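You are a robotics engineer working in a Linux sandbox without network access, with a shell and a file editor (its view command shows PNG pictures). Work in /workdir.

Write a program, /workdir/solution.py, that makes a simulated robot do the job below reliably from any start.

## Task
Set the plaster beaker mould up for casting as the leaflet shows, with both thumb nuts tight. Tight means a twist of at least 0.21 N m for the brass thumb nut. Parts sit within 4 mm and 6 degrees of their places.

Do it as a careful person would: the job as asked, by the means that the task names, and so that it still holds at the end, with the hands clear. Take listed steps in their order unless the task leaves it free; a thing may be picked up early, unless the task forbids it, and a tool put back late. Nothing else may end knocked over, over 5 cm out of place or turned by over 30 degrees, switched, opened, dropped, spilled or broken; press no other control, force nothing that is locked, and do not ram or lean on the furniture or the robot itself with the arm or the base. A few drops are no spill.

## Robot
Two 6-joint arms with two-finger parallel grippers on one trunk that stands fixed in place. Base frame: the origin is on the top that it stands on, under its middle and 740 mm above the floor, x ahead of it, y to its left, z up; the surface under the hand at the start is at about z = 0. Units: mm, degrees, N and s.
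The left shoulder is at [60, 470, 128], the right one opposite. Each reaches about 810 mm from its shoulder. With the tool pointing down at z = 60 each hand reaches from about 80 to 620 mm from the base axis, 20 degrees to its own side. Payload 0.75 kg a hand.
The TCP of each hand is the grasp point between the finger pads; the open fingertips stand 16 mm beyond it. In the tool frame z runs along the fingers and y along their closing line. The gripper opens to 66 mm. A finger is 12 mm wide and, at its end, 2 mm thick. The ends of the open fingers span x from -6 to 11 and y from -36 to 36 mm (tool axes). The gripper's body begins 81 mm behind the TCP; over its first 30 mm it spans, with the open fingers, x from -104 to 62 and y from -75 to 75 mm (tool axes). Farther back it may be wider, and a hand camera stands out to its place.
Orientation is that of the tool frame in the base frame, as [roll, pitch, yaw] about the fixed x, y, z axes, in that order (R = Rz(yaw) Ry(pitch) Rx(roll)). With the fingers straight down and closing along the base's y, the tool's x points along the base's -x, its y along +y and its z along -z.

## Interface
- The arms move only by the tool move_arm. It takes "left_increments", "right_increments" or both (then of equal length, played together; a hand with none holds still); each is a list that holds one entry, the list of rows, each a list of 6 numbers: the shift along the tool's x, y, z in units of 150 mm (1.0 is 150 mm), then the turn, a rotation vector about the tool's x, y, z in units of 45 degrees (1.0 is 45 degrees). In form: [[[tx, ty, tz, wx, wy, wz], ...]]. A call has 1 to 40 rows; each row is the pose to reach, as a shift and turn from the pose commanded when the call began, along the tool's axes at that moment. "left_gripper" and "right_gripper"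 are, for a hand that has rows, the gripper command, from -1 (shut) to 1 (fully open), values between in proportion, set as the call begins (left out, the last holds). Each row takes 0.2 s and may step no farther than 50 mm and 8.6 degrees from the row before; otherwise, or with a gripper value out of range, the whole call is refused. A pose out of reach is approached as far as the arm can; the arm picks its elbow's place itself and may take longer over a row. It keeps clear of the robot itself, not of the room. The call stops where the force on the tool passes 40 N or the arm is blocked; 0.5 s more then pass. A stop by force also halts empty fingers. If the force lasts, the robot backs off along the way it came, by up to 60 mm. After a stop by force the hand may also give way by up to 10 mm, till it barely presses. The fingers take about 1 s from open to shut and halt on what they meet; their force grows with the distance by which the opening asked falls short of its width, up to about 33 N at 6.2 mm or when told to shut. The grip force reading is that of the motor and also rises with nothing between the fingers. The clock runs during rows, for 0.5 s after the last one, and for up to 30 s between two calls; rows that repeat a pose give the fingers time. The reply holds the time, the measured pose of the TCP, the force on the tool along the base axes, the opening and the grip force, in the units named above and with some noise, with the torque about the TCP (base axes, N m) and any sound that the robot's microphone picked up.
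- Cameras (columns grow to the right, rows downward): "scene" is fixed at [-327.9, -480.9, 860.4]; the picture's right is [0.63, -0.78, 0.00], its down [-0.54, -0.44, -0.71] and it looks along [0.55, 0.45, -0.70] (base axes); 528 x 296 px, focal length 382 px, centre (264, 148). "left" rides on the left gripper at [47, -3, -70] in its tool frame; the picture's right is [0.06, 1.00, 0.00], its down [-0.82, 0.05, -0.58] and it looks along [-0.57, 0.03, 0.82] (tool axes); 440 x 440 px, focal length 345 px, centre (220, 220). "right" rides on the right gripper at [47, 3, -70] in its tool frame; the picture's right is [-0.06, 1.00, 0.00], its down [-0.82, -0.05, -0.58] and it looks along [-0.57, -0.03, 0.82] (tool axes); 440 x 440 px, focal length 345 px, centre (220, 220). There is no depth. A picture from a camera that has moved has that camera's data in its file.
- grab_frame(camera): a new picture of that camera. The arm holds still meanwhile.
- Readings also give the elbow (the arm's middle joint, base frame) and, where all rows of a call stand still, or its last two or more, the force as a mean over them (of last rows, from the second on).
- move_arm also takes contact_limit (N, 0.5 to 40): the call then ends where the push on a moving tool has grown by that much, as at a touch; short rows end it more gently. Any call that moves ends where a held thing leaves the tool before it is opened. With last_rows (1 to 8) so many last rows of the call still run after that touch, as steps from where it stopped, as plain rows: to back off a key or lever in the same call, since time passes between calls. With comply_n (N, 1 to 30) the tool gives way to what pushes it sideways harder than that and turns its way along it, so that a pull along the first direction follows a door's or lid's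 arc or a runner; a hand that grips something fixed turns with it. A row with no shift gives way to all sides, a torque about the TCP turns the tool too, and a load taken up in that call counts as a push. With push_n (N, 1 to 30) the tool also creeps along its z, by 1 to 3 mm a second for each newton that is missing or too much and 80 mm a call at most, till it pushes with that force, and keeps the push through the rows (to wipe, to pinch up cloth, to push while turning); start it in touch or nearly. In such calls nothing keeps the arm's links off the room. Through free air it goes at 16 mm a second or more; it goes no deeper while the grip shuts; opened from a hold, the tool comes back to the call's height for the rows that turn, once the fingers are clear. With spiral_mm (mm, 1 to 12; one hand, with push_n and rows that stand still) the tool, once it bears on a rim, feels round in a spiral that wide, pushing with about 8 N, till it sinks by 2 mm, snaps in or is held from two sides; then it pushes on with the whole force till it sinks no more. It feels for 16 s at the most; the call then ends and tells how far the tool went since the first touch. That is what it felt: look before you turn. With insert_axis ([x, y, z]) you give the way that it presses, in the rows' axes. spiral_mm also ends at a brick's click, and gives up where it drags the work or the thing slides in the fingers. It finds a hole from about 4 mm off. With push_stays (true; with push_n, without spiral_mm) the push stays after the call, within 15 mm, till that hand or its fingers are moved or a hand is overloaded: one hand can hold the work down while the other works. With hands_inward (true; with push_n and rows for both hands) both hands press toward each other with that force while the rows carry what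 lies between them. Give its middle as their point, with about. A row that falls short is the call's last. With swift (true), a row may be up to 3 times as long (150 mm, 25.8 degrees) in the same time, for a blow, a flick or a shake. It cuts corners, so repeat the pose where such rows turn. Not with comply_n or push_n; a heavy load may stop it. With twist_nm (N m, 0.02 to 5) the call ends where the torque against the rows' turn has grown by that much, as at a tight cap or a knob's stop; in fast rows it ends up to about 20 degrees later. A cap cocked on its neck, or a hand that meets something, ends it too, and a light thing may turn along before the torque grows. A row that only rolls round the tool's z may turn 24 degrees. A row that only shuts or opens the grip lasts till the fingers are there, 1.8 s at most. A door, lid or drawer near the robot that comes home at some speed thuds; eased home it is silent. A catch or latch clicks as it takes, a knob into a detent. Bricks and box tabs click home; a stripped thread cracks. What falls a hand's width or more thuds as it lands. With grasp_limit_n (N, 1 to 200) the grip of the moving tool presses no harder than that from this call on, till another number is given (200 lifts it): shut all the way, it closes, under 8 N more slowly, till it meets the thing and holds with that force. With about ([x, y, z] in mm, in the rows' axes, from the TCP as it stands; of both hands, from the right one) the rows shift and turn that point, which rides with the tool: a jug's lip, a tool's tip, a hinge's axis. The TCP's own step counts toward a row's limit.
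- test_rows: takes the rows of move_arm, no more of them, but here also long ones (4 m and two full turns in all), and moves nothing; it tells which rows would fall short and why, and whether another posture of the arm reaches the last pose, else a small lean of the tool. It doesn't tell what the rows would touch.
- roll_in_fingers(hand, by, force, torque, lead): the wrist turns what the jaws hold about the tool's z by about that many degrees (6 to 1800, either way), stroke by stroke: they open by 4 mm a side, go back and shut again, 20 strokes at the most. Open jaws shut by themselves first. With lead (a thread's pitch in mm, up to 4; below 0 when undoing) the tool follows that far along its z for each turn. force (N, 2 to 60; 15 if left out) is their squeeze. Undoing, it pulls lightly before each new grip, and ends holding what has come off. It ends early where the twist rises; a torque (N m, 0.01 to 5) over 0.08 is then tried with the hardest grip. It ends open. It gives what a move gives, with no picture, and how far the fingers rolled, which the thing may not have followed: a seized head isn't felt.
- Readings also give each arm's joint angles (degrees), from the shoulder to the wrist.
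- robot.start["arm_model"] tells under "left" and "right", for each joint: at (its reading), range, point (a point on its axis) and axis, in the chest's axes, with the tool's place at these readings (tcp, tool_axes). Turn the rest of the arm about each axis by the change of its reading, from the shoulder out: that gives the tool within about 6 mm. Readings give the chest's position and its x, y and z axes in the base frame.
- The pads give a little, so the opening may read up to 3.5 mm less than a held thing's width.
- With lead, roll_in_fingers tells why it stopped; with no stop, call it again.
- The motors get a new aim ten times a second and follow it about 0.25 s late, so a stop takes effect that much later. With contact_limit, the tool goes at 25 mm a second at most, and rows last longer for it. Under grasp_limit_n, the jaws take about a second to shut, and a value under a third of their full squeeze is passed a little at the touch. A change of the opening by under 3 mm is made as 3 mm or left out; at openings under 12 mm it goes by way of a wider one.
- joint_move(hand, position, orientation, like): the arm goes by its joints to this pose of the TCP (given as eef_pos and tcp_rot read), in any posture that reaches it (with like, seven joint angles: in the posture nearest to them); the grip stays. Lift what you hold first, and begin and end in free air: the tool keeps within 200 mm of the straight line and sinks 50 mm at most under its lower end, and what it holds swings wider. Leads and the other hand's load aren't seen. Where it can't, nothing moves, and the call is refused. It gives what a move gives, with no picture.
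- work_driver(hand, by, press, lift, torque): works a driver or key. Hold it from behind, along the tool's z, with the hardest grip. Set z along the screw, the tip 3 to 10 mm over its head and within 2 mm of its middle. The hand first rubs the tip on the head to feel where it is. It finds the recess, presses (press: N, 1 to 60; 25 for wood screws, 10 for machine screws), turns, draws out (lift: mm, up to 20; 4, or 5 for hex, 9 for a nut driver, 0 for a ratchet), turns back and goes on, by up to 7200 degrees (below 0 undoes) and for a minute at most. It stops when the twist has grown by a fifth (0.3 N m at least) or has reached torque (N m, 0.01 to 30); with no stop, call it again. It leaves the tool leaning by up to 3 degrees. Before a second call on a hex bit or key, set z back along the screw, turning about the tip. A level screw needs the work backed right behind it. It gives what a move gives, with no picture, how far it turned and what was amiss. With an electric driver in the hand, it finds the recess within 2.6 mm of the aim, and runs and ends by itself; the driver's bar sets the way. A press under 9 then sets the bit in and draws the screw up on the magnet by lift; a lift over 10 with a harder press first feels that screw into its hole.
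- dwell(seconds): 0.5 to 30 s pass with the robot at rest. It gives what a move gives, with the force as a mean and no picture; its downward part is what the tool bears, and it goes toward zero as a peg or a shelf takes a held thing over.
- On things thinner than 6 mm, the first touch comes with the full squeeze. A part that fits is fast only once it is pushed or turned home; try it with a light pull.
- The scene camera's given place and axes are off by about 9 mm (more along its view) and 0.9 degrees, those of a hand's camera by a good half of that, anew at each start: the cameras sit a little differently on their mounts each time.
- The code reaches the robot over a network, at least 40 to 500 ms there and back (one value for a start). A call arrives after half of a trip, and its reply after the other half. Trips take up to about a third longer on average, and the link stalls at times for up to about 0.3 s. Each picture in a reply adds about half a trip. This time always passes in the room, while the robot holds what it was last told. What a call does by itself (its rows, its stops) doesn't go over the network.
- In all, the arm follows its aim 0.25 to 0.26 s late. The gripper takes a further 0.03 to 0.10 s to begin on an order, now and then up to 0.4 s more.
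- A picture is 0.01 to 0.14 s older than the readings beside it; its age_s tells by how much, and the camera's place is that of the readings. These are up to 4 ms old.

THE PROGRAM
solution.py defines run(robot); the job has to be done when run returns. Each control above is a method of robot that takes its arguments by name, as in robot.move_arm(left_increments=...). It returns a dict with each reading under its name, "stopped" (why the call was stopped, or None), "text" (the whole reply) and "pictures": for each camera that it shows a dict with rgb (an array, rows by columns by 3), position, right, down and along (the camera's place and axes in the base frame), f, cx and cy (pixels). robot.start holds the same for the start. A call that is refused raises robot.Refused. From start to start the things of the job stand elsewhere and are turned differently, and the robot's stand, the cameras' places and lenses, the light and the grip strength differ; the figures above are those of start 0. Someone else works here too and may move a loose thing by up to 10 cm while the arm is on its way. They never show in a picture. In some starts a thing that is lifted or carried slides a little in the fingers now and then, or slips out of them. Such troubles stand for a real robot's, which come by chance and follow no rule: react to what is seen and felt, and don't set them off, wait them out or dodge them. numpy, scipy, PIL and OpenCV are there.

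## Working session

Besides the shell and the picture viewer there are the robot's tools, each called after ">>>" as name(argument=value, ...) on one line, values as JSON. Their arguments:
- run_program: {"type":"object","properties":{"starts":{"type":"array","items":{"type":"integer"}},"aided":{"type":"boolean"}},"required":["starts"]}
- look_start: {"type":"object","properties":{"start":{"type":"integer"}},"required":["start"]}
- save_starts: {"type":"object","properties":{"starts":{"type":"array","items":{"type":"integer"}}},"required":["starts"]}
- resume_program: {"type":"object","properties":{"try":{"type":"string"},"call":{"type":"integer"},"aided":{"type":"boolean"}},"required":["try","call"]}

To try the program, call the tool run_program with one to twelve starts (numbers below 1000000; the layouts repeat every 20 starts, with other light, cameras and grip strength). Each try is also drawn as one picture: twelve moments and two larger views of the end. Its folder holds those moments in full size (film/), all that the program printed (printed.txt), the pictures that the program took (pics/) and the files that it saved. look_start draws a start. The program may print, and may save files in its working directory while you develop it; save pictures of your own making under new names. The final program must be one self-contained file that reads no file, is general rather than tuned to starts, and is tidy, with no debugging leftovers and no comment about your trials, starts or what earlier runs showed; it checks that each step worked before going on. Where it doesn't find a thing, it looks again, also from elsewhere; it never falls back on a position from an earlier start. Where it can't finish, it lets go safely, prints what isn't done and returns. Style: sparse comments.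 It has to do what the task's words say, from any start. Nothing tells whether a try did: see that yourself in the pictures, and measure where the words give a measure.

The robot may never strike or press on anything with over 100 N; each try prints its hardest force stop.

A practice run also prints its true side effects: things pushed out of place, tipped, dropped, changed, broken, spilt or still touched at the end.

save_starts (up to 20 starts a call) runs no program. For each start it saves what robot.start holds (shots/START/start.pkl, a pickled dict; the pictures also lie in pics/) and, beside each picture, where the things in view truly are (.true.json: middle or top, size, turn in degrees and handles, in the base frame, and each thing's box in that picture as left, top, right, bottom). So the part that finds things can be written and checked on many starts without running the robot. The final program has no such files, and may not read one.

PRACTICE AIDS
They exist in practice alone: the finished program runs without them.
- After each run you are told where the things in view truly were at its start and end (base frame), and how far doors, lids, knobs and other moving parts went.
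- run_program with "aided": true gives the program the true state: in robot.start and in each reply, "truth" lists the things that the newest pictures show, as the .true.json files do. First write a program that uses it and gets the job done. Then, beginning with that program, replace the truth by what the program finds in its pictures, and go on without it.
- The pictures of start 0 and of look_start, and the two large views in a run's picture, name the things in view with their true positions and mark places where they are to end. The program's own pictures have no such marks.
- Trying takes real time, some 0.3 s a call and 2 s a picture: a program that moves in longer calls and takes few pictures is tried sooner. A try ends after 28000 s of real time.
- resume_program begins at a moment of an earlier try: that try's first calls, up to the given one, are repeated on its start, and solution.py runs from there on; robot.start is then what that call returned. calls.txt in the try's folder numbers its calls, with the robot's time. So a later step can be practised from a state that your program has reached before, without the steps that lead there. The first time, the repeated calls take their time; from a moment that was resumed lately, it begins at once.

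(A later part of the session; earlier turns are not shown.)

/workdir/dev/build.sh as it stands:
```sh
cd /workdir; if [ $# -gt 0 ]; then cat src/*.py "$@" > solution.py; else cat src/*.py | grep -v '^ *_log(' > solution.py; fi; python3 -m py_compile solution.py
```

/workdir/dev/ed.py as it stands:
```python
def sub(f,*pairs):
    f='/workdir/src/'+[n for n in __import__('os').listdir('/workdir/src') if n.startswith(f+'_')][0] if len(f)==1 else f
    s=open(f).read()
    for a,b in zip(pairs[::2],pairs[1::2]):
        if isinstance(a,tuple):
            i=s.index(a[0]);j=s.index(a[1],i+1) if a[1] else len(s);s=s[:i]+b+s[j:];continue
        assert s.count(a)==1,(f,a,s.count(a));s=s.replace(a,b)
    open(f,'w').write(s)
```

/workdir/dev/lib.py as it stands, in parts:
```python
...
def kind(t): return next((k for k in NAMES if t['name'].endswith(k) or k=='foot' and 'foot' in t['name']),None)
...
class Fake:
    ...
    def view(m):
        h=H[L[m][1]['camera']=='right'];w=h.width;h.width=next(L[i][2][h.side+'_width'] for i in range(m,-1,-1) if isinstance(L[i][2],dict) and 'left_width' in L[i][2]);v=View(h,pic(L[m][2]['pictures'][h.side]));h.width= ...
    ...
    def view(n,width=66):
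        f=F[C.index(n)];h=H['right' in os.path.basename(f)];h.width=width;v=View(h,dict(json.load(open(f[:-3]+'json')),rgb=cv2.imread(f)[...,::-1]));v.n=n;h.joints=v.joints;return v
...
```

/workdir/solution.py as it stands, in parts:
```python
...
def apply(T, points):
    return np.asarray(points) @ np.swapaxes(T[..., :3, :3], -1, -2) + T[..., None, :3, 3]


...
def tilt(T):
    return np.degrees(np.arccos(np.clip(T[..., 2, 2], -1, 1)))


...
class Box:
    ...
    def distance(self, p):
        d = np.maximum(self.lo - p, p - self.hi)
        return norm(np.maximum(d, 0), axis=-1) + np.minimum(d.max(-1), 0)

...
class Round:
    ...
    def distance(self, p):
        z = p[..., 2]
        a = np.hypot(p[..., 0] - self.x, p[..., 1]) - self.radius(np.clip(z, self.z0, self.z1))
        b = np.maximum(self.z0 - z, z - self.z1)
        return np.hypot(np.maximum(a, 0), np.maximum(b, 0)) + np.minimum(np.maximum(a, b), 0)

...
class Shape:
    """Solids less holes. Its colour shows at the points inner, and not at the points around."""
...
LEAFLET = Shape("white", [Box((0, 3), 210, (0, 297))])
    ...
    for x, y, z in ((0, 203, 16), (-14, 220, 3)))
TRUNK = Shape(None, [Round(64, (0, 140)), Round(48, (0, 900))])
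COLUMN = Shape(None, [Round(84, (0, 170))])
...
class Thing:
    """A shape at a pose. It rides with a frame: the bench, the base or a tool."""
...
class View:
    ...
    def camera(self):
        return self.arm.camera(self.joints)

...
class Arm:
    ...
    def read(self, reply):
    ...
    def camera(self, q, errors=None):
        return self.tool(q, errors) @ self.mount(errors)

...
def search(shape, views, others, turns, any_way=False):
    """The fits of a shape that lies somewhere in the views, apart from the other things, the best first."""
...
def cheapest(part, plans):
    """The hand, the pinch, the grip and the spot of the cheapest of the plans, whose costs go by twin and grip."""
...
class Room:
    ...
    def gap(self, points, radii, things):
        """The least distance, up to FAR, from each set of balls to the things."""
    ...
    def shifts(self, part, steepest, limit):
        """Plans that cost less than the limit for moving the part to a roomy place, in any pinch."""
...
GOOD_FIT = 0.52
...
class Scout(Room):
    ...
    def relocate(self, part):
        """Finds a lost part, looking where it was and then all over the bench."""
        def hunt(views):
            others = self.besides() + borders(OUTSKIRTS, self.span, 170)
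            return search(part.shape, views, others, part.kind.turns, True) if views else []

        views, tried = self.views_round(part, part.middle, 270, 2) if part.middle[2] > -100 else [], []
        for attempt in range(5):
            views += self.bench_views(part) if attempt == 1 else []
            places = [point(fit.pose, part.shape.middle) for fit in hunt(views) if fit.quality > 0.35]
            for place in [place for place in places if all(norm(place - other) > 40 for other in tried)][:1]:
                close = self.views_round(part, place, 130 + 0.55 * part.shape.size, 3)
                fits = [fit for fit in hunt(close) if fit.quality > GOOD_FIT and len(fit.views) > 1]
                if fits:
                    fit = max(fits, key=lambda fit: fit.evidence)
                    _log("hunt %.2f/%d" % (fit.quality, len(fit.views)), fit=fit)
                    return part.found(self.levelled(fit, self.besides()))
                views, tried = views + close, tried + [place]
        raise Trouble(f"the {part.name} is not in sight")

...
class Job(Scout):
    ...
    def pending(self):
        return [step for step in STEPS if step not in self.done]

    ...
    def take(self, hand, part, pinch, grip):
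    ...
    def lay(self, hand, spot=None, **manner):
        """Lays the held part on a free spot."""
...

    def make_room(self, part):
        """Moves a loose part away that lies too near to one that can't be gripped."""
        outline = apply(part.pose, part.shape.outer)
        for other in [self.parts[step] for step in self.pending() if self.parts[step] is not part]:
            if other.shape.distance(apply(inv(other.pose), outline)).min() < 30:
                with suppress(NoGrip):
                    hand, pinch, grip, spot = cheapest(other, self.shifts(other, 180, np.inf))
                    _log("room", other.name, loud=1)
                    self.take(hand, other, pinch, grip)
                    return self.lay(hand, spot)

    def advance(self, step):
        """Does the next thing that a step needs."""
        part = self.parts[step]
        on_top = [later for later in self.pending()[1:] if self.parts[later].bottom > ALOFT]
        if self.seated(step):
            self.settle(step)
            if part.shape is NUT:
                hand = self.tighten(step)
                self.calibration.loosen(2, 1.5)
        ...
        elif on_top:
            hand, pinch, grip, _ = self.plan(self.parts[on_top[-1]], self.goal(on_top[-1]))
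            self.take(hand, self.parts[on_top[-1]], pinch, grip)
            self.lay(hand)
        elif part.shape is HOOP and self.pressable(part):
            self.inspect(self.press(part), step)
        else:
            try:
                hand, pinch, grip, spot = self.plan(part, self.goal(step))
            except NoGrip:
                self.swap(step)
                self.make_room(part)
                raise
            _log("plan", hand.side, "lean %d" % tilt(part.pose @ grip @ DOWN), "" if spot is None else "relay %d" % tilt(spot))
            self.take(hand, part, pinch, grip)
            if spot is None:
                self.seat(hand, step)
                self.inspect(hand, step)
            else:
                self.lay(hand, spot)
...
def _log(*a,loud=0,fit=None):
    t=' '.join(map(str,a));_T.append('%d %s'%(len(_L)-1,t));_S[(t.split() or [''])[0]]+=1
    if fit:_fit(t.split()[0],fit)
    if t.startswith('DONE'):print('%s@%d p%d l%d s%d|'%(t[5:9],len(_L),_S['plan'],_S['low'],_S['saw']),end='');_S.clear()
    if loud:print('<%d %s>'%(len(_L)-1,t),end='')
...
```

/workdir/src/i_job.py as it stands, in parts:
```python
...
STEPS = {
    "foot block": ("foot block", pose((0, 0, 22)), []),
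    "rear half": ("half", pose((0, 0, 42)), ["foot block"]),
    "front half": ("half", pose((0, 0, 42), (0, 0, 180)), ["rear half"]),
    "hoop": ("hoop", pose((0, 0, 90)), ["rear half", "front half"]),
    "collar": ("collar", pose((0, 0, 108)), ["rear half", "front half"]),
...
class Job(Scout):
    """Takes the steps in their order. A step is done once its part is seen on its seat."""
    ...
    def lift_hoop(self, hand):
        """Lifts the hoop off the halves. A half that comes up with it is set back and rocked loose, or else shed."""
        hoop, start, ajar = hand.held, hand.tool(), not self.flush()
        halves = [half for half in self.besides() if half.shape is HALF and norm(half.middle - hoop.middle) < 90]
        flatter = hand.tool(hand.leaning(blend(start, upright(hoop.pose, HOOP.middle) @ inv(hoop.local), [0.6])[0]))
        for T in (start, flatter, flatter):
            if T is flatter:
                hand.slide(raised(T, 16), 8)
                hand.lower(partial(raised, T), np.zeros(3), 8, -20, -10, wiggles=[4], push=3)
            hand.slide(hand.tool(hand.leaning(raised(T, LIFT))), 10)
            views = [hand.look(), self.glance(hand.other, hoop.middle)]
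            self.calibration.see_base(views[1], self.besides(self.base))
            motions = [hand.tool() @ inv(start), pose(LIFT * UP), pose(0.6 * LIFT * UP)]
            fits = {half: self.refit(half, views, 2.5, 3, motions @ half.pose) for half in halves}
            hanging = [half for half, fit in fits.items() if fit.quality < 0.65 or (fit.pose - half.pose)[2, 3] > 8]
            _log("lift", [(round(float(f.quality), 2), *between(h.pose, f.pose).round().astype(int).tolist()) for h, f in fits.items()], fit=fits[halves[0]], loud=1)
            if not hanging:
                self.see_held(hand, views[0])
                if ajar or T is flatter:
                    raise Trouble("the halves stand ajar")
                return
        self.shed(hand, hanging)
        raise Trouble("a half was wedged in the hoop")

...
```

View /workdir/v/a.png

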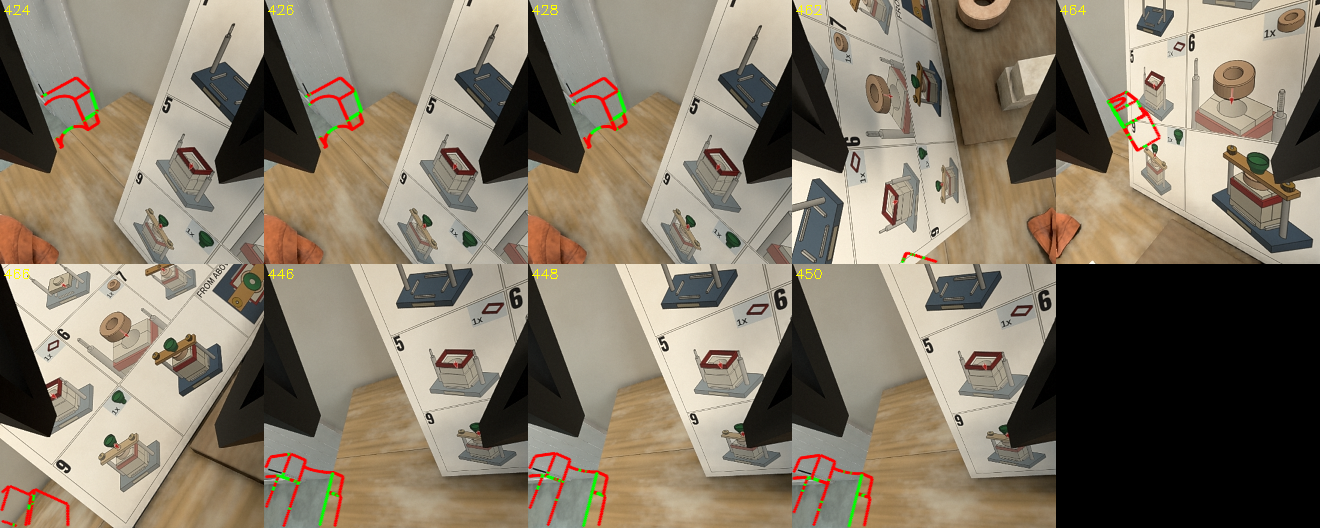

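```bash
cd /workdir && python3 - <<'EOF'
exec(open('/workdir/dev/ed.py').read())
sub('b',"TRUNK = Shape(","BEHIND_LEAFLET = Shape(None, [Box((0, 400), 230, (-200, 297))])\nTRUNK = Shape(")
sub('h',
'''            return search(part.shape, views, others, part.kind.turns, True) if views else []
''','''            barred = [Thing(BEHIND_LEAFLET, thing.pose) for thing in others if thing.shape is LEAFLET]
            fits = search(part.shape, views, others, part.kind.turns, True) if views else []
            return [fit for fit in fits if self.gap(apply(fit.pose, part.shape.outer), 0, barred) > -15]

        def baseline(fit):
            return norm(np.ptp([view.camera[:3, 3] for view, _, _ in fit.views], axis=0))
''',
"if fit.quality > GOOD_FIT and len(fit.views) > 1]","if fit.quality > GOOD_FIT and baseline(fit) > 30]")
sub('i',
("    def make_room(","    def advance("),
'''    def neighbours(self, part, reach):
        outline = apply(part.pose, part.shape.creases[:, :3])
        return [other for other in map(self.parts.get, self.pending())
                if other is not part and other.shape.distance(apply(inv(other.pose), outline)).min() < reach]

    def clear_away(self, parts):
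        """Moves the first of the parts that can be gripped to a roomy place. Tells whether there was one."""
        for part in parts:
            with suppress(NoGrip):
                hand, pinch, grip, spot = cheapest(part, self.shifts(part, 180, np.inf))
                _log("room", part.name, round(tilt(spot)), loud=1)
                self.take(hand, part, pinch, grip)
                self.lay(hand, spot)
                return True
        return False

''',
'''        else:
            try:
                hand, pinch, grip, spot = self.plan''','''        elif not self.clear_away([other for other in self.neighbours(part, 6) if 15 < tilt(other.pose) < 75]):
            try:
                hand, pinch, grip, spot = self.plan''',
"self.make_room(part)","self.clear_away(self.neighbours(part, 30))")
EOF
python3 dev/quick.py dev/s268.pkl pass; sed -i 's/for T in (start, flatter, flatter):/for T in (start,):/' solution.py
```

```text
(no output)
```

>>> resume_program(try="064_start268", call=169)

```text
start 268: the program ran to its end; ended at 1020 s after 393 calls; force stops 0; side effects: none; picture: runs/079_start268/film.png
truly, at the start (base frame, mm): mould clamp base middle [321.0, 50.0, 101.0], turned -112.0 degrees; plaster foot block middle [467.0, 331.0, 29.0], turned 88.0 degrees; plaster mould half middle [358.0, 283.0, 50.0], turned 99.0 degrees; plaster mould half middle [225.0, 286.0, 50.0], turned 84.0 degrees; mould hoop middle [495.0, -313.0, 21.0], turned 127.0 degrees; plaster pouring collar middle [475.0, 150.0, 28.0], turned -90.0 degrees; wooden clamp bar middle [304.0, -260.0, 18.0], turned -35.0 degrees; slip funnel middle [498.0, -51.0, 39.0], turned 76.0 degrees; brass thumb nut middle [502.0, 66.0, 21.0], turned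 -118.0 degrees; brass thumb nut middle [392.0, -405.0, 13.0], turned 57.0 degrees; mould board middle [375.0, -25.0, 6.0], turned -90.0 degrees; wooden funnel ring middle [465.0, -200.0, 24.0], turned -90.0 degrees; mould leaflet middle [641.0, 237.0, 133.0], turned -90.0 degrees; orange t-shirt middle [359.0, 521.0, 35.0], its own corners (two of the hem, then the upper outer ends) [[279.0, 526.0, 2.0], [356.0, 545.0, 2.0], [376.0, 421.0, 1.0], [299.0, 593.0, 3.0]], the middle of its top edge [452.0, 469.0, 2.0], 18% lying open
truly, at the end (base frame, mm): mould clamp base middle [321.0, 50.0, 101.0], turned -112.0 degrees; plaster foot block middle [321.0, 51.0, 50.0], turned 69.0 degrees; plaster mould half middle [343.0, 43.0, 91.0], turned -110.0 degrees; plaster mould half middle [301.0, 58.0, 91.0], turned 70.0 degrees; mould hoop middle [322.0, 50.0, 112.0], turned 70.0 degrees; plaster pouring collar middle [475.0, 150.0, 28.0], turned -90.0 degrees; wooden clamp bar middle [304.0, -260.0, 18.0], turned -35.0 degrees; slip funnel middle [498.0, -51.0, 39.0], turned 76.0 degrees; brass thumb nut middle [502.0, 66.0, 21.0], turned -118.0 degrees; brass thumb nut middle [392.0, -405.0, 13.0], turned 56.0 degrees; orange t-shirt middle [359.0, 521.0, 35.0], its own corners (two of the hem, then the upper outer ends) [[279.0, 526.0, 2.0], [356.0, 545.0, 2.0], [376.0, 421.0, 1.0], [299.0, 593.0, 3.0]], the middle of its top edge [452.0, 469.0, 2.0], 18% lying open; wooden funnel ring middle [465.0, -200.0, 24.0], turned -90.0 degrees
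<26 lift [(0.92, -1, 0, 19, 0, 0, 0), (0.91, 1, 0, -1, -1, 0, -1)]><63 ! a half was wedged in the hoop><78 found [416 284  35] 90><88 found [415 337  35] 36><88 UNDO front half><88 UNDO rear half><107 ! no grip takes the half to its place><122 found [282 304  50] 0>rear@152 p2 l1 s3|<151 room hoop 0><207 found [429 306  51] 0>fron@239 p2 l1 s1|hoop@393 p1 l1 s16|The mould is set up.
```

```bash
cd /workdir
cat > dev/retake.py <<'EOF'

_p0=Job.pressable;_l0=Job.lift_hoop;_N=[]
def _lift(J,hand):_N.append(1);return _l0(J,hand)
Job.lift_hoop=_lift
Job.pressable=lambda J,hoop:bool(_N) and _p0(J,hoop)
Job.pending=lambda J:[s for s in list(STEPS)[:4] if s not in J.done]
MOST_TRIES=18
EOF
sh dev/build.sh dev/retake.py dev/tail.py
```

```text
(no output)
```

>>> run_program(starts=[210,211,212,213,214,215,216,217,218,219], aided=true)

```text
start 210: the program ran to its end; ended at 1131 s after 538 calls; force stops 0; side effects: none; picture: runs/080_start210/film.png
truly, at the start (base frame, mm): mould clamp base middle [332.0, 90.0, 101.0], turned 83.0 degrees; plaster foot block middle [461.0, 393.0, 29.0], turned -86.0 degrees; plaster mould half middle [352.0, 365.0, 50.0], turned -90.0 degrees; plaster mould half middle [192.0, 305.0, 38.0], turned -90.0 degrees; mould hoop middle [490.0, -219.0, 21.0], turned -123.0 degrees; plaster pouring collar middle [475.0, 250.0, 28.0], turned -90.0 degrees; wooden clamp bar middle [195.0, -220.0, 16.0], turned 53.0 degrees; slip funnel middle [517.0, -9.0, 39.0], turned 141.0 degrees; brass thumb nut middle [311.0, -74.0, 21.0], turned -40.0 degrees; brass thumb nut middle [350.0, -237.0, 21.0], turned -61.0 degrees; wooden funnel ring middle [465.0, -100.0, 24.0], turned -90.0 degrees; mould board middle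 [375.0, 75.0, 6.0], turned -90.0 degrees; mould leaflet middle [640.0, 345.0, 133.0], turned -90.0 degrees
truly, at the end (base frame, mm): mould clamp base middle [332.0, 90.0, 101.0], turned 83.0 degrees; plaster foot block middle [333.0, 89.0, 50.0], turned -97.0 degrees; plaster mould half middle [312.0, 91.0, 91.0], turned 83.0 degrees; plaster mould half middle [356.0, 87.0, 91.0], turned -97.0 degrees; mould hoop middle [334.0, 89.0, 111.0], turned 83.0 degrees; plaster pouring collar middle [475.0, 250.0, 28.0], turned -90.0 degrees; wooden clamp bar middle [195.0, -220.0, 16.0], turned 53.0 degrees; slip funnel middle [517.0, -9.0, 39.0], turned 141.0 degrees; brass thumb nut middle [311.0, -74.0, 21.0], turned -40.0 degrees; brass thumb nut middle [350.0, -237.0, 21.0], turned -61.0 degrees; orange t-shirt middle [359.0, 621.0, 35.0], its own corners (two of the hem, then the upper outer ends) [[279.0, 626.0, 2.0], [356.0, 645.0, 2.0], [376.0, 521.0, 1.0], [299.0, 693.0, 3.0]], the middle of its top edge [452.0, 569.0, 2.0], 18% lying open; mould leaflet middle [640.0, 345.0, 133.0], turned -90.0 degrees
foot@75 p1 l1 s1|<77 ! the half isn't where it was><93 found [277 391  51] 0>rear@125 p2 l1 s1|fron@156 p1 l1 s1|<217 lift [(0.83, 0, 2, -1, 0, 1, -1), (0.92, 0, -2, 17, -1, -1, -1)]><236 lift [(0.95, 3, 5, 25, 4, -2, 0), (0.84, 2, -1, -1, -1, 0, 0)]><250 lift [(0.87, -1, 3, -1, 0, 0, 0), (0.92, 0, -3, 23, -2, 0, 0)]><281 ! a half was wedged in the hoop><321 found [365 274  50] 0><331 found [391 361  46] 27><331 UNDO front half><331 UNDO rear half>rear@361 p3 l2 s3|<360 room hoop 0>fron@412 p1 l1 s1|hoop@538 p1 l1 s12|The mould is set up.

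start 211: the program ran to its end; ended at 842 s after 416 calls; force stops 0; side effects: none; picture: runs/080_start211/film.png
truly, at the start (base frame, mm): mould clamp base middle [312.0, 17.0, 101.0], turned -21.0 degrees; plaster foot block middle [451.0, 344.0, 29.0], turned -5.0 degrees; plaster mould half middle [352.0, 315.0, 50.0], turned -90.0 degrees; plaster mould half middle [191.0, 274.0, 45.0], turned -71.0 degrees; mould hoop middle [490.0, -338.0, 19.0], turned 165.0 degrees; plaster pouring collar middle [394.0, 209.0, 28.0], turned -100.0 degrees; wooden clamp bar middle [186.0, -194.0, 15.0], turned 175.0 degrees; slip funnel middle [506.0, -20.0, 39.0], turned 82.0 degrees; brass thumb nut middle [377.0, -179.0, 21.0], turned 114.0 degrees; brass thumb nut middle [352.0, -275.0, 21.0], turned 90.0 degrees; mould board middle [375.0, 25.0, 6.0], turned -90.0 degrees; wooden funnel ring middle [465.0, -150.0, 24.0], turned -90.0 degrees; mould leaflet middle [640.0, 295.0, 133.0], turned -90.0 degrees
truly, at the end (base frame, mm): mould clamp base middle [312.0, 17.0, 101.0], turned -21.0 degrees; plaster foot block middle [313.0, 17.0, 50.0], turned -21.0 degrees; plaster mould half middle [321.0, 37.0, 91.0], turned -19.0 degrees; plaster mould half middle [306.0, -4.0, 91.0], turned 161.0 degrees; mould hoop middle [313.0, 17.0, 112.0], turned -19.0 degrees; plaster pouring collar middle [394.0, 209.0, 28.0], turned -100.0 degrees; wooden clamp bar middle [186.0, -194.0, 15.0], turned 175.0 degrees; slip funnel middle [506.0, -20.0, 39.0], turned 82.0 degrees; brass thumb nut middle [377.0, -179.0, 21.0], turned 114.0 degrees; brass thumb nut middle [352.0, -275.0, 21.0], turned 90.0 degrees; orange t-shirt middle [359.0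, 571.0, 35.0], its own corners (two of the hem, then the upper outer ends) [[279.0, 576.0, 2.0], [356.0, 595.0, 2.0], [376.0, 471.0, 1.0], [299.0, 643.0, 3.0]], the middle of its top edge [452.0, 519.0, 2.0], 18% lying open
foot@75 p1 l1 s1|rear@105 p1 l1 s1|fron@136 p1 l1 s1|<141 ! the hoop isn't where it was><157 found [ 493 -340   20] 8><219 lift [(0.83, -2, 0, 0, 0, 0, 0), (0.8, 0, 1, 0, 0, 0, 0)]><292 lift [(0.89, 1, 0, -1, 0, -1, 0), (0.96, 0, 0, -2, 0, 0, 1)]>hoop@416 p4 l3 s16|The mould is set up.

start 212: the program ran to its end; ended at 767 s after 416 calls; force stops 0; side effects: none; picture: runs/080_start212/film.png
truly, at the start (base frame, mm): mould clamp base middle [266.0, -14.0, 101.0], turned 73.0 degrees; plaster foot block middle [425.0, 327.0, 29.0], turned -178.0 degrees; plaster mould half middle [302.0, 315.0, 50.0], turned -90.0 degrees; plaster mould half middle [172.0, 316.0, 50.0], turned -102.0 degrees; mould hoop middle [401.0, -305.0, 21.0], turned -19.0 degrees; plaster pouring collar middle [390.0, 191.0, 28.0], turned -94.0 degrees; wooden clamp bar middle [122.0, -215.0, 15.0], turned 22.0 degrees; slip funnel middle [415.0, -150.0, 43.0], turned -90.0 degrees; brass thumb nut middle [403.0, 21.0, 21.0], turned 3.0 degrees; brass thumb nut middle [264.0, -226.0, 21.0], turned 108.0 degrees; mould board middle [325.0, 25.0, 6.0], turned -90.0 degrees; wooden funnel ring middle [415.0, -150.0, 24.0], turned -90.0 degrees; mould leaflet middle [590.0, 295.0, 133.0], turned -90.0 degrees
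truly, at the end (base frame, mm): mould clamp base middle [266.0, -14.0, 101.0], turned 73.0 degrees; plaster foot block middle [266.0, -14.0, 50.0], turned -107.0 degrees; plaster mould half middle [287.0, -19.0, 91.0], turned -105.0 degrees; plaster mould half middle [245.0, -7.0, 91.0], turned 75.0 degrees; mould hoop middle [266.0, -13.0, 111.0], turned -106.0 degrees; plaster pouring collar middle [390.0, 191.0, 28.0], turned -94.0 degrees; wooden clamp bar middle [122.0, -215.0, 15.0], turned 22.0 degrees; slip funnel middle [415.0, -150.0, 43.0], turned -90.0 degrees; brass thumb nut middle [403.0, 21.0, 21.0], turned 3.0 degrees; brass thumb nut middle [264.0, -226.0, 21.0], turned 108.0 degrees; orange t-shirt middle [309.0, 571.0, 35.0], its own corners (two of the hem, then the upper outer ends) [[229.0, 576.0, 2.0], [306.0, 595.0, 2.0], [326.0, 471.0, 1.0], [249.0, 643.0, 3.0]], the middle of its top edge [402.0, 519.0, 2.0], 18% lying open; mould leaflet middle [590.0, 295.0, 133.0], turned -90.0 degrees
foot@77 p1 l1 s1|rear@107 p1 l1 s1|fron@137 p1 l1 s1|<194 lift [(0.97, -1, -2, 21, -2, 0, 0), (0.89, -1, 1, -1, 0, 0, 0)]><205 lift [(0.91, -5, 3, 22, 2, 4, -1), (0.89, -1, 2, -1, 0, 0, 0)]><219 lift [(0.94, 0, -1, -1, 0, 0, -1), (0.94, -1, 2, -2, 0, 0, -1)]><219 ! the halves stand ajar><245 found [ 398 -276   21] 0><245 UNDO front half>fron@277 p3 l2 s3|hoop@416 p1 l1 s12|The mould is set up.

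start 213: the program ran to its end; ended at 806 s after 441 calls; force stops 0; side effects: none; picture: runs/080_start213/film.png
truly, at the start (base frame, mm): mould clamp base middle [296.0, 4.0, 101.0], turned -1.0 degrees; plaster foot block middle [400.0, 312.0, 29.0], turned -90.0 degrees; plaster mould half middle [305.0, 356.0, 50.0], turned 81.0 degrees; plaster mould half middle [164.0, 268.0, 50.0], turned 168.0 degrees; mould hoop middle [455.0, -333.0, 18.0], turned -165.0 degrees; plaster pouring collar middle [315.0, 177.0, 28.0], turned -145.0 degrees; wooden clamp bar middle [137.0, -213.0, 15.0], turned 118.0 degrees; slip funnel middle [407.0, -153.0, 43.0], turned -90.0 degrees; brass thumb nut middle [276.0, -102.0, 21.0], turned -107.0 degrees; brass thumb nut middle [328.0, -292.0, 21.0], turned -91.0 degrees; wooden funnel ring middle [407.0, -153.0, 24.0], turned -90.0 degrees; mould board middle [316.0, 22.0, 6.0], turned -90.0 degrees; mould leaflet middle [599.0, 320.0, 133.0], turned -90.0 degrees
truly, at the end (base frame, mm): mould clamp base middle [297.0, 3.0, 101.0], turned -1.0 degrees; plaster foot block middle [297.0, 4.0, 51.0], turned 178.0 degrees; plaster mould half middle [298.0, 26.0, 91.0], turned -1.0 degrees; plaster mould half middle [297.0, -17.0, 91.0], turned 179.0 degrees; mould hoop middle [297.0, 4.0, 112.0], turned 179.0 degrees; wooden clamp bar middle [137.0, -213.0, 15.0], turned 118.0 degrees; slip funnel middle [407.0, -153.0, 43.0], turned -90.0 degrees; brass thumb nut middle [328.0, -292.0, 21.0], turned -91.0 degrees; orange t-shirt middle [309.0, 571.0, 35.0], its own corners (two of the hem, then the upper outer ends) [[229.0, 576.0, 2.0], [306.0, 595.0, 2.0], [326.0, 471.0, 1.0], [249.0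, 643.0, 3.0]], the middle of its top edge [402.0, 519.0, 2.0], 18% lying open; mould leaflet middle [599.0, 320.0, 133.0], turned -90.0 degrees; wooden funnel ring middle [407.0, -153.0, 24.0], turned -90.0 degrees
<55 ! slip><73 found [394 313  29] 0>foot@103 p2 l1 s1|rear@133 p1 l1 s1|fron@162 p1 l1 s1|<174 ! slip><194 found [ 446 -334   19] 8><194 UNDO front half>fron@195 p1 l0 s0|<251 lift [(0.75, 1, 1, -3, 0, 1, 1), (0.86, 0, -1, -2, 0, 0, 0)]><251 ! the halves stand ajar><276 found [382 337  22] 0>hoop@441 p3 l2 s16|The mould is set up.

start 214: the program ran to its end; ended at 706 s after 442 calls; force stops 0; side effects: none; picture: runs/080_start214/film.png
truly, at the start (base frame, mm): mould clamp base middle [375.0, -25.0, 101.0], turned -90.0 degrees; plaster foot block middle [460.0, 265.0, 29.0], turned -90.0 degrees; plaster mould half middle [344.0, 354.0, 48.0], turned -93.0 degrees; plaster mould half middle [200.0, 287.0, 47.0], turned 147.0 degrees; mould hoop middle [440.0, -363.0, 21.0], turned 78.0 degrees; plaster pouring collar middle [359.0, 146.0, 28.0], turned -26.0 degrees; wooden clamp bar middle [210.0, -250.0, 17.0], turned 50.0 degrees; slip funnel middle [465.0, -200.0, 43.0], turned -90.0 degrees; brass thumb nut middle [506.0, -87.0, 21.0], turned 13.0 degrees; brass thumb nut middle [334.0, -324.0, 21.0], turned 73.0 degrees; mould board middle [375.0, -25.0, 6.0], turned -90.0 degrees; wooden funnel ring middle [465.0, -200.0, 24.0], turned -90.0 degrees; mould leaflet middle [640.0, 245.0, 133.0], turned -90.0 degrees
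truly, at the end (base frame, mm): mould clamp base middle [375.0, -25.0, 101.0], turned -90.0 degrees; plaster foot block middle [376.0, -25.0, 51.0], turned -90.0 degrees; plaster mould half middle [399.0, -26.0, 91.0], turned -92.0 degrees; plaster mould half middle [355.0, -24.0, 91.0], turned 88.0 degrees; mould hoop middle [377.0, -25.0, 112.0], turned 88.0 degrees; plaster pouring collar middle [359.0, 146.0, 28.0], turned -26.0 degrees; wooden clamp bar middle [210.0, -250.0, 17.0], turned 50.0 degrees; slip funnel middle [465.0, -200.0, 43.0], turned -90.0 degrees; brass thumb nut middle [506.0, -87.0, 21.0], turned 13.0 degrees; brass thumb nut middle [334.0, -324.0, 21.0], turned 73.0 degrees; orange t-shirt middle [359.0, 521.0, 35.0], its own corners (two of the hem, then the upper outer ends) [[279.0, 526.0, 2.0], [356.0, 545.0, 2.0], [376.0, 421.0, 1.0], [299.0, 593.0, 3.0]], the middle of its top edge [452.0, 469.0, 2.0], 18% lying open
foot@75 p1 l1 s1|rear@105 p1 l1 s1|fron@136 p1 l1 s1|<186 ! no grip takes the hoop to its place><206 lift [(0.83, -2, 2, -1, 1, 1, 0), (0.89, 1, -2, 17, -2, 0, 0)]><214 lift [(0.79, -4, 2, 1, 1, 1, 0), (0.89, 1, 1, 14, 1, 0, 0)]><227 lift [(0.92, -1, 1, -1, 1, 0, 0), (0.92, 0, -1, 0, 0, 0, -1)]><227 ! the halves stand ajar><255 found [ 454 -333   22] 0>hoop@442 p3 l2 s18|The mould is set up.

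start 215: the program ran to its end; ended at 889 s after 545 calls; force stops 0; side effects: none; picture: runs/080_start215/film.png
truly, at the start (base frame, mm): mould clamp base middle [368.0, 146.0, 101.0], turned 156.0 degrees; plaster foot block middle [460.0, 365.0, 29.0], turned -90.0 degrees; plaster mould half middle [352.0, 365.0, 50.0], turned -90.0 degrees; plaster mould half middle [242.0, 430.0, 50.0], turned -71.0 degrees; mould hoop middle [446.0, -308.0, 19.0], turned -26.0 degrees; plaster pouring collar middle [495.0, -24.0, 28.0], turned 176.0 degrees; wooden clamp bar middle [200.0, -196.0, 16.0], turned 48.0 degrees; slip funnel middle [465.0, -100.0, 43.0], turned -90.0 degrees; brass thumb nut middle [403.0, -118.0, 21.0], turned 82.0 degrees; brass thumb nut middle [319.0, -223.0, 21.0], turned 11.0 degrees; wooden funnel ring middle [465.0, -100.0, 24.0], turned -90.0 degrees; mould board middle [375.0, 75.0, 6.0], turned -90.0 degrees; mould leaflet middle [640.0, 345.0, 133.0], turned -90.0 degrees
truly, at the end (base frame, mm): mould clamp base middle [368.0, 146.0, 101.0], turned 156.0 degrees; plaster foot block middle [369.0, 145.0, 51.0], turned 156.0 degrees; plaster mould half middle [378.0, 165.0, 91.0], turned -24.0 degrees; plaster mould half middle [360.0, 124.0, 91.0], turned 156.0 degrees; mould hoop middle [369.0, 145.0, 112.0], turned 155.0 degrees; plaster pouring collar middle [495.0, -24.0, 28.0], turned 176.0 degrees; wooden clamp bar middle [200.0, -196.0, 16.0], turned 48.0 degrees; slip funnel middle [465.0, -100.0, 43.0], turned -90.0 degrees; brass thumb nut middle [403.0, -118.0, 21.0], turned 82.0 degrees; brass thumb nut middle [319.0, -223.0, 21.0], turned 11.0 degrees; orange t-shirt middle [359.0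, 621.0, 35.0], its own corners (two of the hem, then the upper outer ends) [[279.0, 626.0, 2.0], [356.0, 645.0, 2.0], [376.0, 521.0, 1.0], [299.0, 693.0, 3.0]], the middle of its top edge [452.0, 569.0, 2.0], 18% lying open; mould leaflet middle [640.0, 345.0, 133.0], turned -90.0 degrees
foot@75 p1 l1 s1|rear@107 p1 l1 s1|fron@137 p1 l1 s1|<214 lift [(0.94, 0, 0, -1, 0, 0, 0), (0.91, -1, 1, 19, 0, 0, -1)]><227 lift [(0.91, -1, 0, -1, -1, 0, 1), (0.94, -1, 1, 22, 0, 1, -1)]><237 lift [(0.9, -2, 1, -1, 0, 0, -1), (0.93, -2, -1, 25, 0, 1, -1)]><277 ! a half was wedged in the hoop><293 found [439 352  35] 90><303 found [441 296  41] 27><307 UNDO front half><307 room hoop 0><362 found [454 424  50] 0>fron@394 p5 l2 s5|<397 ! the hoop isn't where it was><412 found [274 358  21] 0>hoop@545 p2 l1 s12|The mould is set up.

start 216: the program ran to its end; ended at 623 s after 359 calls; force stops 0; side effects: none; picture: runs/080_start216/film.png
truly, at the start (base frame, mm): mould clamp base middle [277.0, 47.0, 101.0], turned 11.0 degrees; plaster foot block middle [410.0, 315.0, 29.0], turned -90.0 degrees; plaster mould half middle [302.0, 315.0, 50.0], turned -90.0 degrees; plaster mould half middle [123.0, 318.0, 43.0], turned 71.0 degrees; mould hoop middle [421.0, -357.0, 19.0], turned -75.0 degrees; plaster pouring collar middle [352.0, 198.0, 28.0], turned -29.0 degrees; wooden clamp bar middle [203.0, -297.0, 18.0], turned 5.0 degrees; slip funnel middle [452.0, -33.0, 39.0], turned 113.0 degrees; brass thumb nut middle [304.0, -132.0, 21.0], turned -109.0 degrees; mould board middle [325.0, 25.0, 6.0], turned -90.0 degrees; mould leaflet middle [597.0, 290.0, 133.0], turned -91.0 degrees
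truly, at the end (base frame, mm): mould clamp base middle [277.0, 47.0, 101.0], turned 11.0 degrees; plaster foot block middle [277.0, 46.0, 50.0], turned -169.0 degrees; plaster mould half middle [273.0, 68.0, 91.0], turned 11.0 degrees; plaster mould half middle [282.0, 25.0, 91.0], turned -169.0 degrees; mould hoop middle [277.0, 46.0, 112.0], turned 11.0 degrees; plaster pouring collar middle [352.0, 198.0, 28.0], turned -29.0 degrees; wooden clamp bar middle [203.0, -297.0, 18.0], turned 5.0 degrees; slip funnel middle [452.0, -33.0, 39.0], turned 113.0 degrees; brass thumb nut middle [304.0, -132.0, 21.0], turned -109.0 degrees; orange t-shirt middle [309.0, 571.0, 35.0], its own corners (two of the hem, then the upper outer ends) [[229.0, 576.0, 2.0], [306.0, 595.0, 2.0], [326.0, 471.0, 1.0], [249.0, 643.0, 3.0]], the middle of its top edge [402.0, 519.0, 2.0], 18% lying open; mould leaflet middle [597.0, 290.0, 133.0], turned -91.0 degrees
foot@75 p1 l1 s1|rear@105 p1 l1 s1|fron@136 p1 l1 s1|<200 lift [(0.83, -1, -1, -1, -1, 0, -1), (0.94, 0, 0, -1, 0, 0, 0)]>hoop@358 p2 l2 s16|The mould is set up.

start 217: the program ran to its end; ended at 759 s after 375 calls; force stops 0; side effects: none; picture: runs/080_start217/film.png
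truly, at the start (base frame, mm): mould clamp base middle [334.0, 41.0, 101.0], turned -93.0 degrees; plaster foot block middle [410.0, 315.0, 29.0], turned -90.0 degrees; plaster mould half middle [268.0, 354.0, 50.0], turned 107.0 degrees; plaster mould half middle [168.0, 251.0, 50.0], turned -90.0 degrees; mould hoop middle [350.0, -360.0, 19.0], turned 156.0 degrees; plaster pouring collar middle [367.0, 205.0, 28.0], turned 90.0 degrees; wooden clamp bar middle [113.0, -185.0, 14.0], turned -32.0 degrees; slip funnel middle [282.0, -129.0, 39.0], turned 113.0 degrees; brass thumb nut middle [464.0, 49.0, 21.0], turned 85.0 degrees; brass thumb nut middle [428.0, -225.0, 21.0], turned 116.0 degrees; wooden funnel ring middle [415.0, -150.0, 24.0], turned -90.0 degrees; mould board middle [325.0, 25.0, 6.0], turned -90.0 degrees; mould leaflet middle [595.0, 310.0, 133.0], turned -91.0 degrees
truly, at the end (base frame, mm): mould clamp base middle [334.0, 41.0, 101.0], turned -93.0 degrees; plaster foot block middle [335.0, 41.0, 51.0], turned -93.0 degrees; plaster mould half middle [356.0, 39.0, 91.0], turned -93.0 degrees; plaster mould half middle [312.0, 41.0, 91.0], turned 87.0 degrees; mould hoop middle [334.0, 40.0, 112.0], turned -92.0 degrees; plaster pouring collar middle [367.0, 205.0, 28.0], turned 90.0 degrees; wooden clamp bar middle [113.0, -185.0, 14.0], turned -32.0 degrees; slip funnel middle [282.0, -129.0, 39.0], turned 113.0 degrees; brass thumb nut middle [464.0, 49.0, 21.0], turned 85.0 degrees; orange t-shirt middle [309.0, 571.0, 35.0], its own corners (two of the hem, then the upper outer ends) [[229.0, 576.0, 2.0], [306.0, 595.0, 2.0], [326.0, 471.0, 1.0], [249.0, 643.0, 3.0]], the middle of its top edge [402.0, 519.0, 2.0], 18% lying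 open; mould leaflet middle [595.0, 310.0, 133.0], turned -91.0 degrees
<52 ! the foot block isn't where it was><66 found [431 333  29] 0>foot@131 p2 l3 s1|rear@162 p1 l1 s1|fron@194 p1 l1 s1|<252 lift [(0.86, 1, 1, -2, 1, -1, -1), (0.96, -1, 1, -3, 0, 1, 0)]>hoop@374 p2 l2 s12|The mould is set up.

start 218: the program ran to its end; ended at 950 s after 449 calls; force stops 0; side effects: none; picture: runs/080_start218/film.png
truly, at the start (base frame, mm): mould clamp base middle [315.0, 35.0, 101.0], turned -89.0 degrees; plaster foot block middle [394.0, 327.0, 29.0], turned -89.0 degrees; plaster mould half middle [286.0, 325.0, 50.0], turned -89.0 degrees; plaster mould half middle [158.0, 259.0, 50.0], turned 128.0 degrees; mould hoop middle [454.0, -327.0, 18.0], turned -77.0 degrees; plaster pouring collar middle [412.0, 212.0, 28.0], turned -89.0 degrees; wooden clamp bar middle [165.0, -248.0, 18.0], turned 58.0 degrees; slip funnel middle [440.0, 19.0, 39.0], turned -81.0 degrees; brass thumb nut middle [423.0, 105.0, 21.0], turned 102.0 degrees; brass thumb nut middle [315.0, -216.0, 21.0], turned -87.0 degrees; wooden funnel ring middle [409.0, -138.0, 24.0], turned -89.0 degrees; mould board middle [315.0, 35.0, 6.0], turned -89.0 degrees; mould leaflet middle [590.0, 295.0, 133.0], turned -90.0 degrees
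truly, at the end (base frame, mm): mould clamp base middle [315.0, 35.0, 101.0], turned -89.0 degrees; plaster foot block middle [315.0, 35.0, 51.0], turned -88.0 degrees; plaster mould half middle [337.0, 36.0, 91.0], turned -88.0 degrees; plaster mould half middle [294.0, 34.0, 91.0], turned 92.0 degrees; mould hoop middle [316.0, 35.0, 112.0], turned -89.0 degrees; wooden clamp bar middle [165.0, -248.0, 18.0], turned 58.0 degrees; slip funnel middle [440.0, 19.0, 39.0], turned -81.0 degrees; brass thumb nut middle [315.0, -216.0, 21.0], turned -87.0 degrees; orange t-shirt middle [309.0, 571.0, 35.0], its own corners (two of the hem, then the upper outer ends) [[229.0, 576.0, 2.0], [306.0, 595.0, 2.0], [326.0, 471.0, 1.0], [249.0, 643.0, 3.0]], the middle of its top edge [402.0, 519.0, 2.0], 18% lying open; mould leaflet middle [590.0, 295.0, 133.0], turned -90.0 degrees
<52 ! the foot block isn't where it was><67 found [412 355  29] 0>foot@113 p2 l2 s1|rear@143 p1 l1 s1|fron@174 p1 l1 s1|<237 lift [(0.75, 1, 0, -2, 0, -1, -1), (0.93, 1, 0, 20, 0, 0, 1)]><252 lift [(0.87, 0, -2, -2, -1, -1, 0), (0.85, 1, -1, 0, -1, -1, 1)]><252 ! the halves stand ajar><280 found [279 249  21] 0>hoop@449 p3 l2 s16|The mould is set up.

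start 219: the program ran to its end; ended at 576 s after 326 calls; force stops 0; side effects: none; picture: runs/080_start219/film.png
truly, at the start (base frame, mm): mould clamp base middle [307.0, 17.0, 101.0], turned -25.0 degrees; plaster foot block middle [410.0, 315.0, 29.0], turned -90.0 degrees; plaster mould half middle [306.0, 387.0, 50.0], turned -75.0 degrees; plaster mould half middle [174.0, 243.0, 50.0], turned 26.0 degrees; mould hoop middle [452.0, -344.0, 19.0], turned 139.0 degrees; plaster pouring collar middle [425.0, 200.0, 28.0], turned -90.0 degrees; wooden clamp bar middle [210.0, -220.0, 18.0], turned -90.0 degrees; slip funnel middle [415.0, -150.0, 43.0], turned -90.0 degrees; brass thumb nut middle [272.0, -140.0, 21.0], turned 162.0 degrees; brass thumb nut middle [323.0, -266.0, 21.0], turned -39.0 degrees; mould board middle [325.0, 25.0, 6.0], turned -90.0 degrees; wooden funnel ring middle [415.0, -150.0, 24.0], turned -90.0 degrees; mould leaflet middle [596.0, 309.0, 133.0], turned -91.0 degrees
truly, at the end (base frame, mm): mould clamp base middle [307.0, 17.0, 101.0], turned -25.0 degrees; plaster foot block middle [308.0, 17.0, 51.0], turned 154.0 degrees; plaster mould half middle [317.0, 38.0, 91.0], turned -25.0 degrees; plaster mould half middle [299.0, -2.0, 92.0], turned 155.0 degrees; mould hoop middle [308.0, 18.0, 112.0], turned -25.0 degrees; plaster pouring collar middle [425.0, 200.0, 28.0], turned -90.0 degrees; wooden clamp bar middle [210.0, -220.0, 18.0], turned -90.0 degrees; slip funnel middle [415.0, -150.0, 43.0], turned -90.0 degrees; brass thumb nut middle [272.0, -140.0, 21.0], turned 162.0 degrees; brass thumb nut middle [323.0, -266.0, 21.0], turned -39.0 degrees; orange t-shirt middle [309.0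, 571.0, 35.0], its own corners (two of the hem, then the upper outer ends) [[229.0, 576.0, 2.0], [306.0, 595.0, 2.0], [326.0, 471.0, 1.0], [249.0, 643.0, 3.0]], the middle of its top edge [402.0, 519.0, 2.0], 18% lying open; mould leaflet middle [596.0, 309.0, 133.0], turned -91.0 degrees; wooden funnel ring middle [415.0, -150.0, 24.0], turned -90.0 degrees
foot@91 p1 l2 s1|rear@120 p1 l1 s1|fron@152 p1 l1 s1|<211 lift [(0.89, 0, 0, -2, 0, 0, 0), (0.88, 0, -2, -1, 0, 0, 0)]>hoop@326 p2 l2 s12|The mould is set up.
```

```bash
cd /workdir
sh dev/build.sh; awk 'length>120{print FILENAME": "FNR": "length}' solution.py; grep -n "_log\|open(\|truth\|pickle" solution.py; python3 -m pyflakes solution.py 2>&1 | head; sed -n 1,30p solution.py; grep -n "#" solution.py | head -30; cp solution.py dev/solution_081.py; rm -rf dev/src_081; cp -r src dev/src_081; wc -l solution.py
```

```text
python3.13: No module named pyflakes
"""Sets the plaster beaker mould up in the leaflet's order. Units: mm, degrees, N, N m."""
from collections import Counter
from contextlib import suppress
from copy import copy
from functools import cached_property, partial
from itertools import product

import cv2
import numpy as np
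from numpy.linalg import inv, norm
from scipy.spatial.transform import Rotation

UP, FLAT = np.array([0.0, 0.0, 1.0]), np.array([1.0, 1.0, 0.0])


class Trouble(Exception):
    """A step did not work."""


class Knock(Trouble):
    """An arm met something that wasn't expected there."""


class NoGrip(Trouble):
    """No hand can take a part as it lies."""


# ---------------------------------------------------------------- poses

def pose(position=(0, 0, 0), turn=(0, 0, 0)):
28:# ---------------------------------------------------------------- poses
97:# ---------------------------------------------------------------- shapes
303:# ---------------------------------------------------------------- pictures
308:# Outline of the finger on the +y side with the grip shut, in the tool frame.
550:# ---------------------------------------------------------------- arms
555:    # Joint offsets, camera mount, sag of shoulder and elbow, the arm's own mount.
814:# ---------------------------------------------------------------- finding things
1020:# ---------------------------------------------------------------- parts
1113:# ---------------------------------------------------------------- planning
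1351:# ---------------------------------------------------------------- looking
1546:        # What lies beyond the board's ends isn't known.
1617:# ---------------------------------------------------------------- the job
1619:# Each step's part, its seat on the base, and the earlier steps whose parts it has to line up with.
2074 solution.py
```

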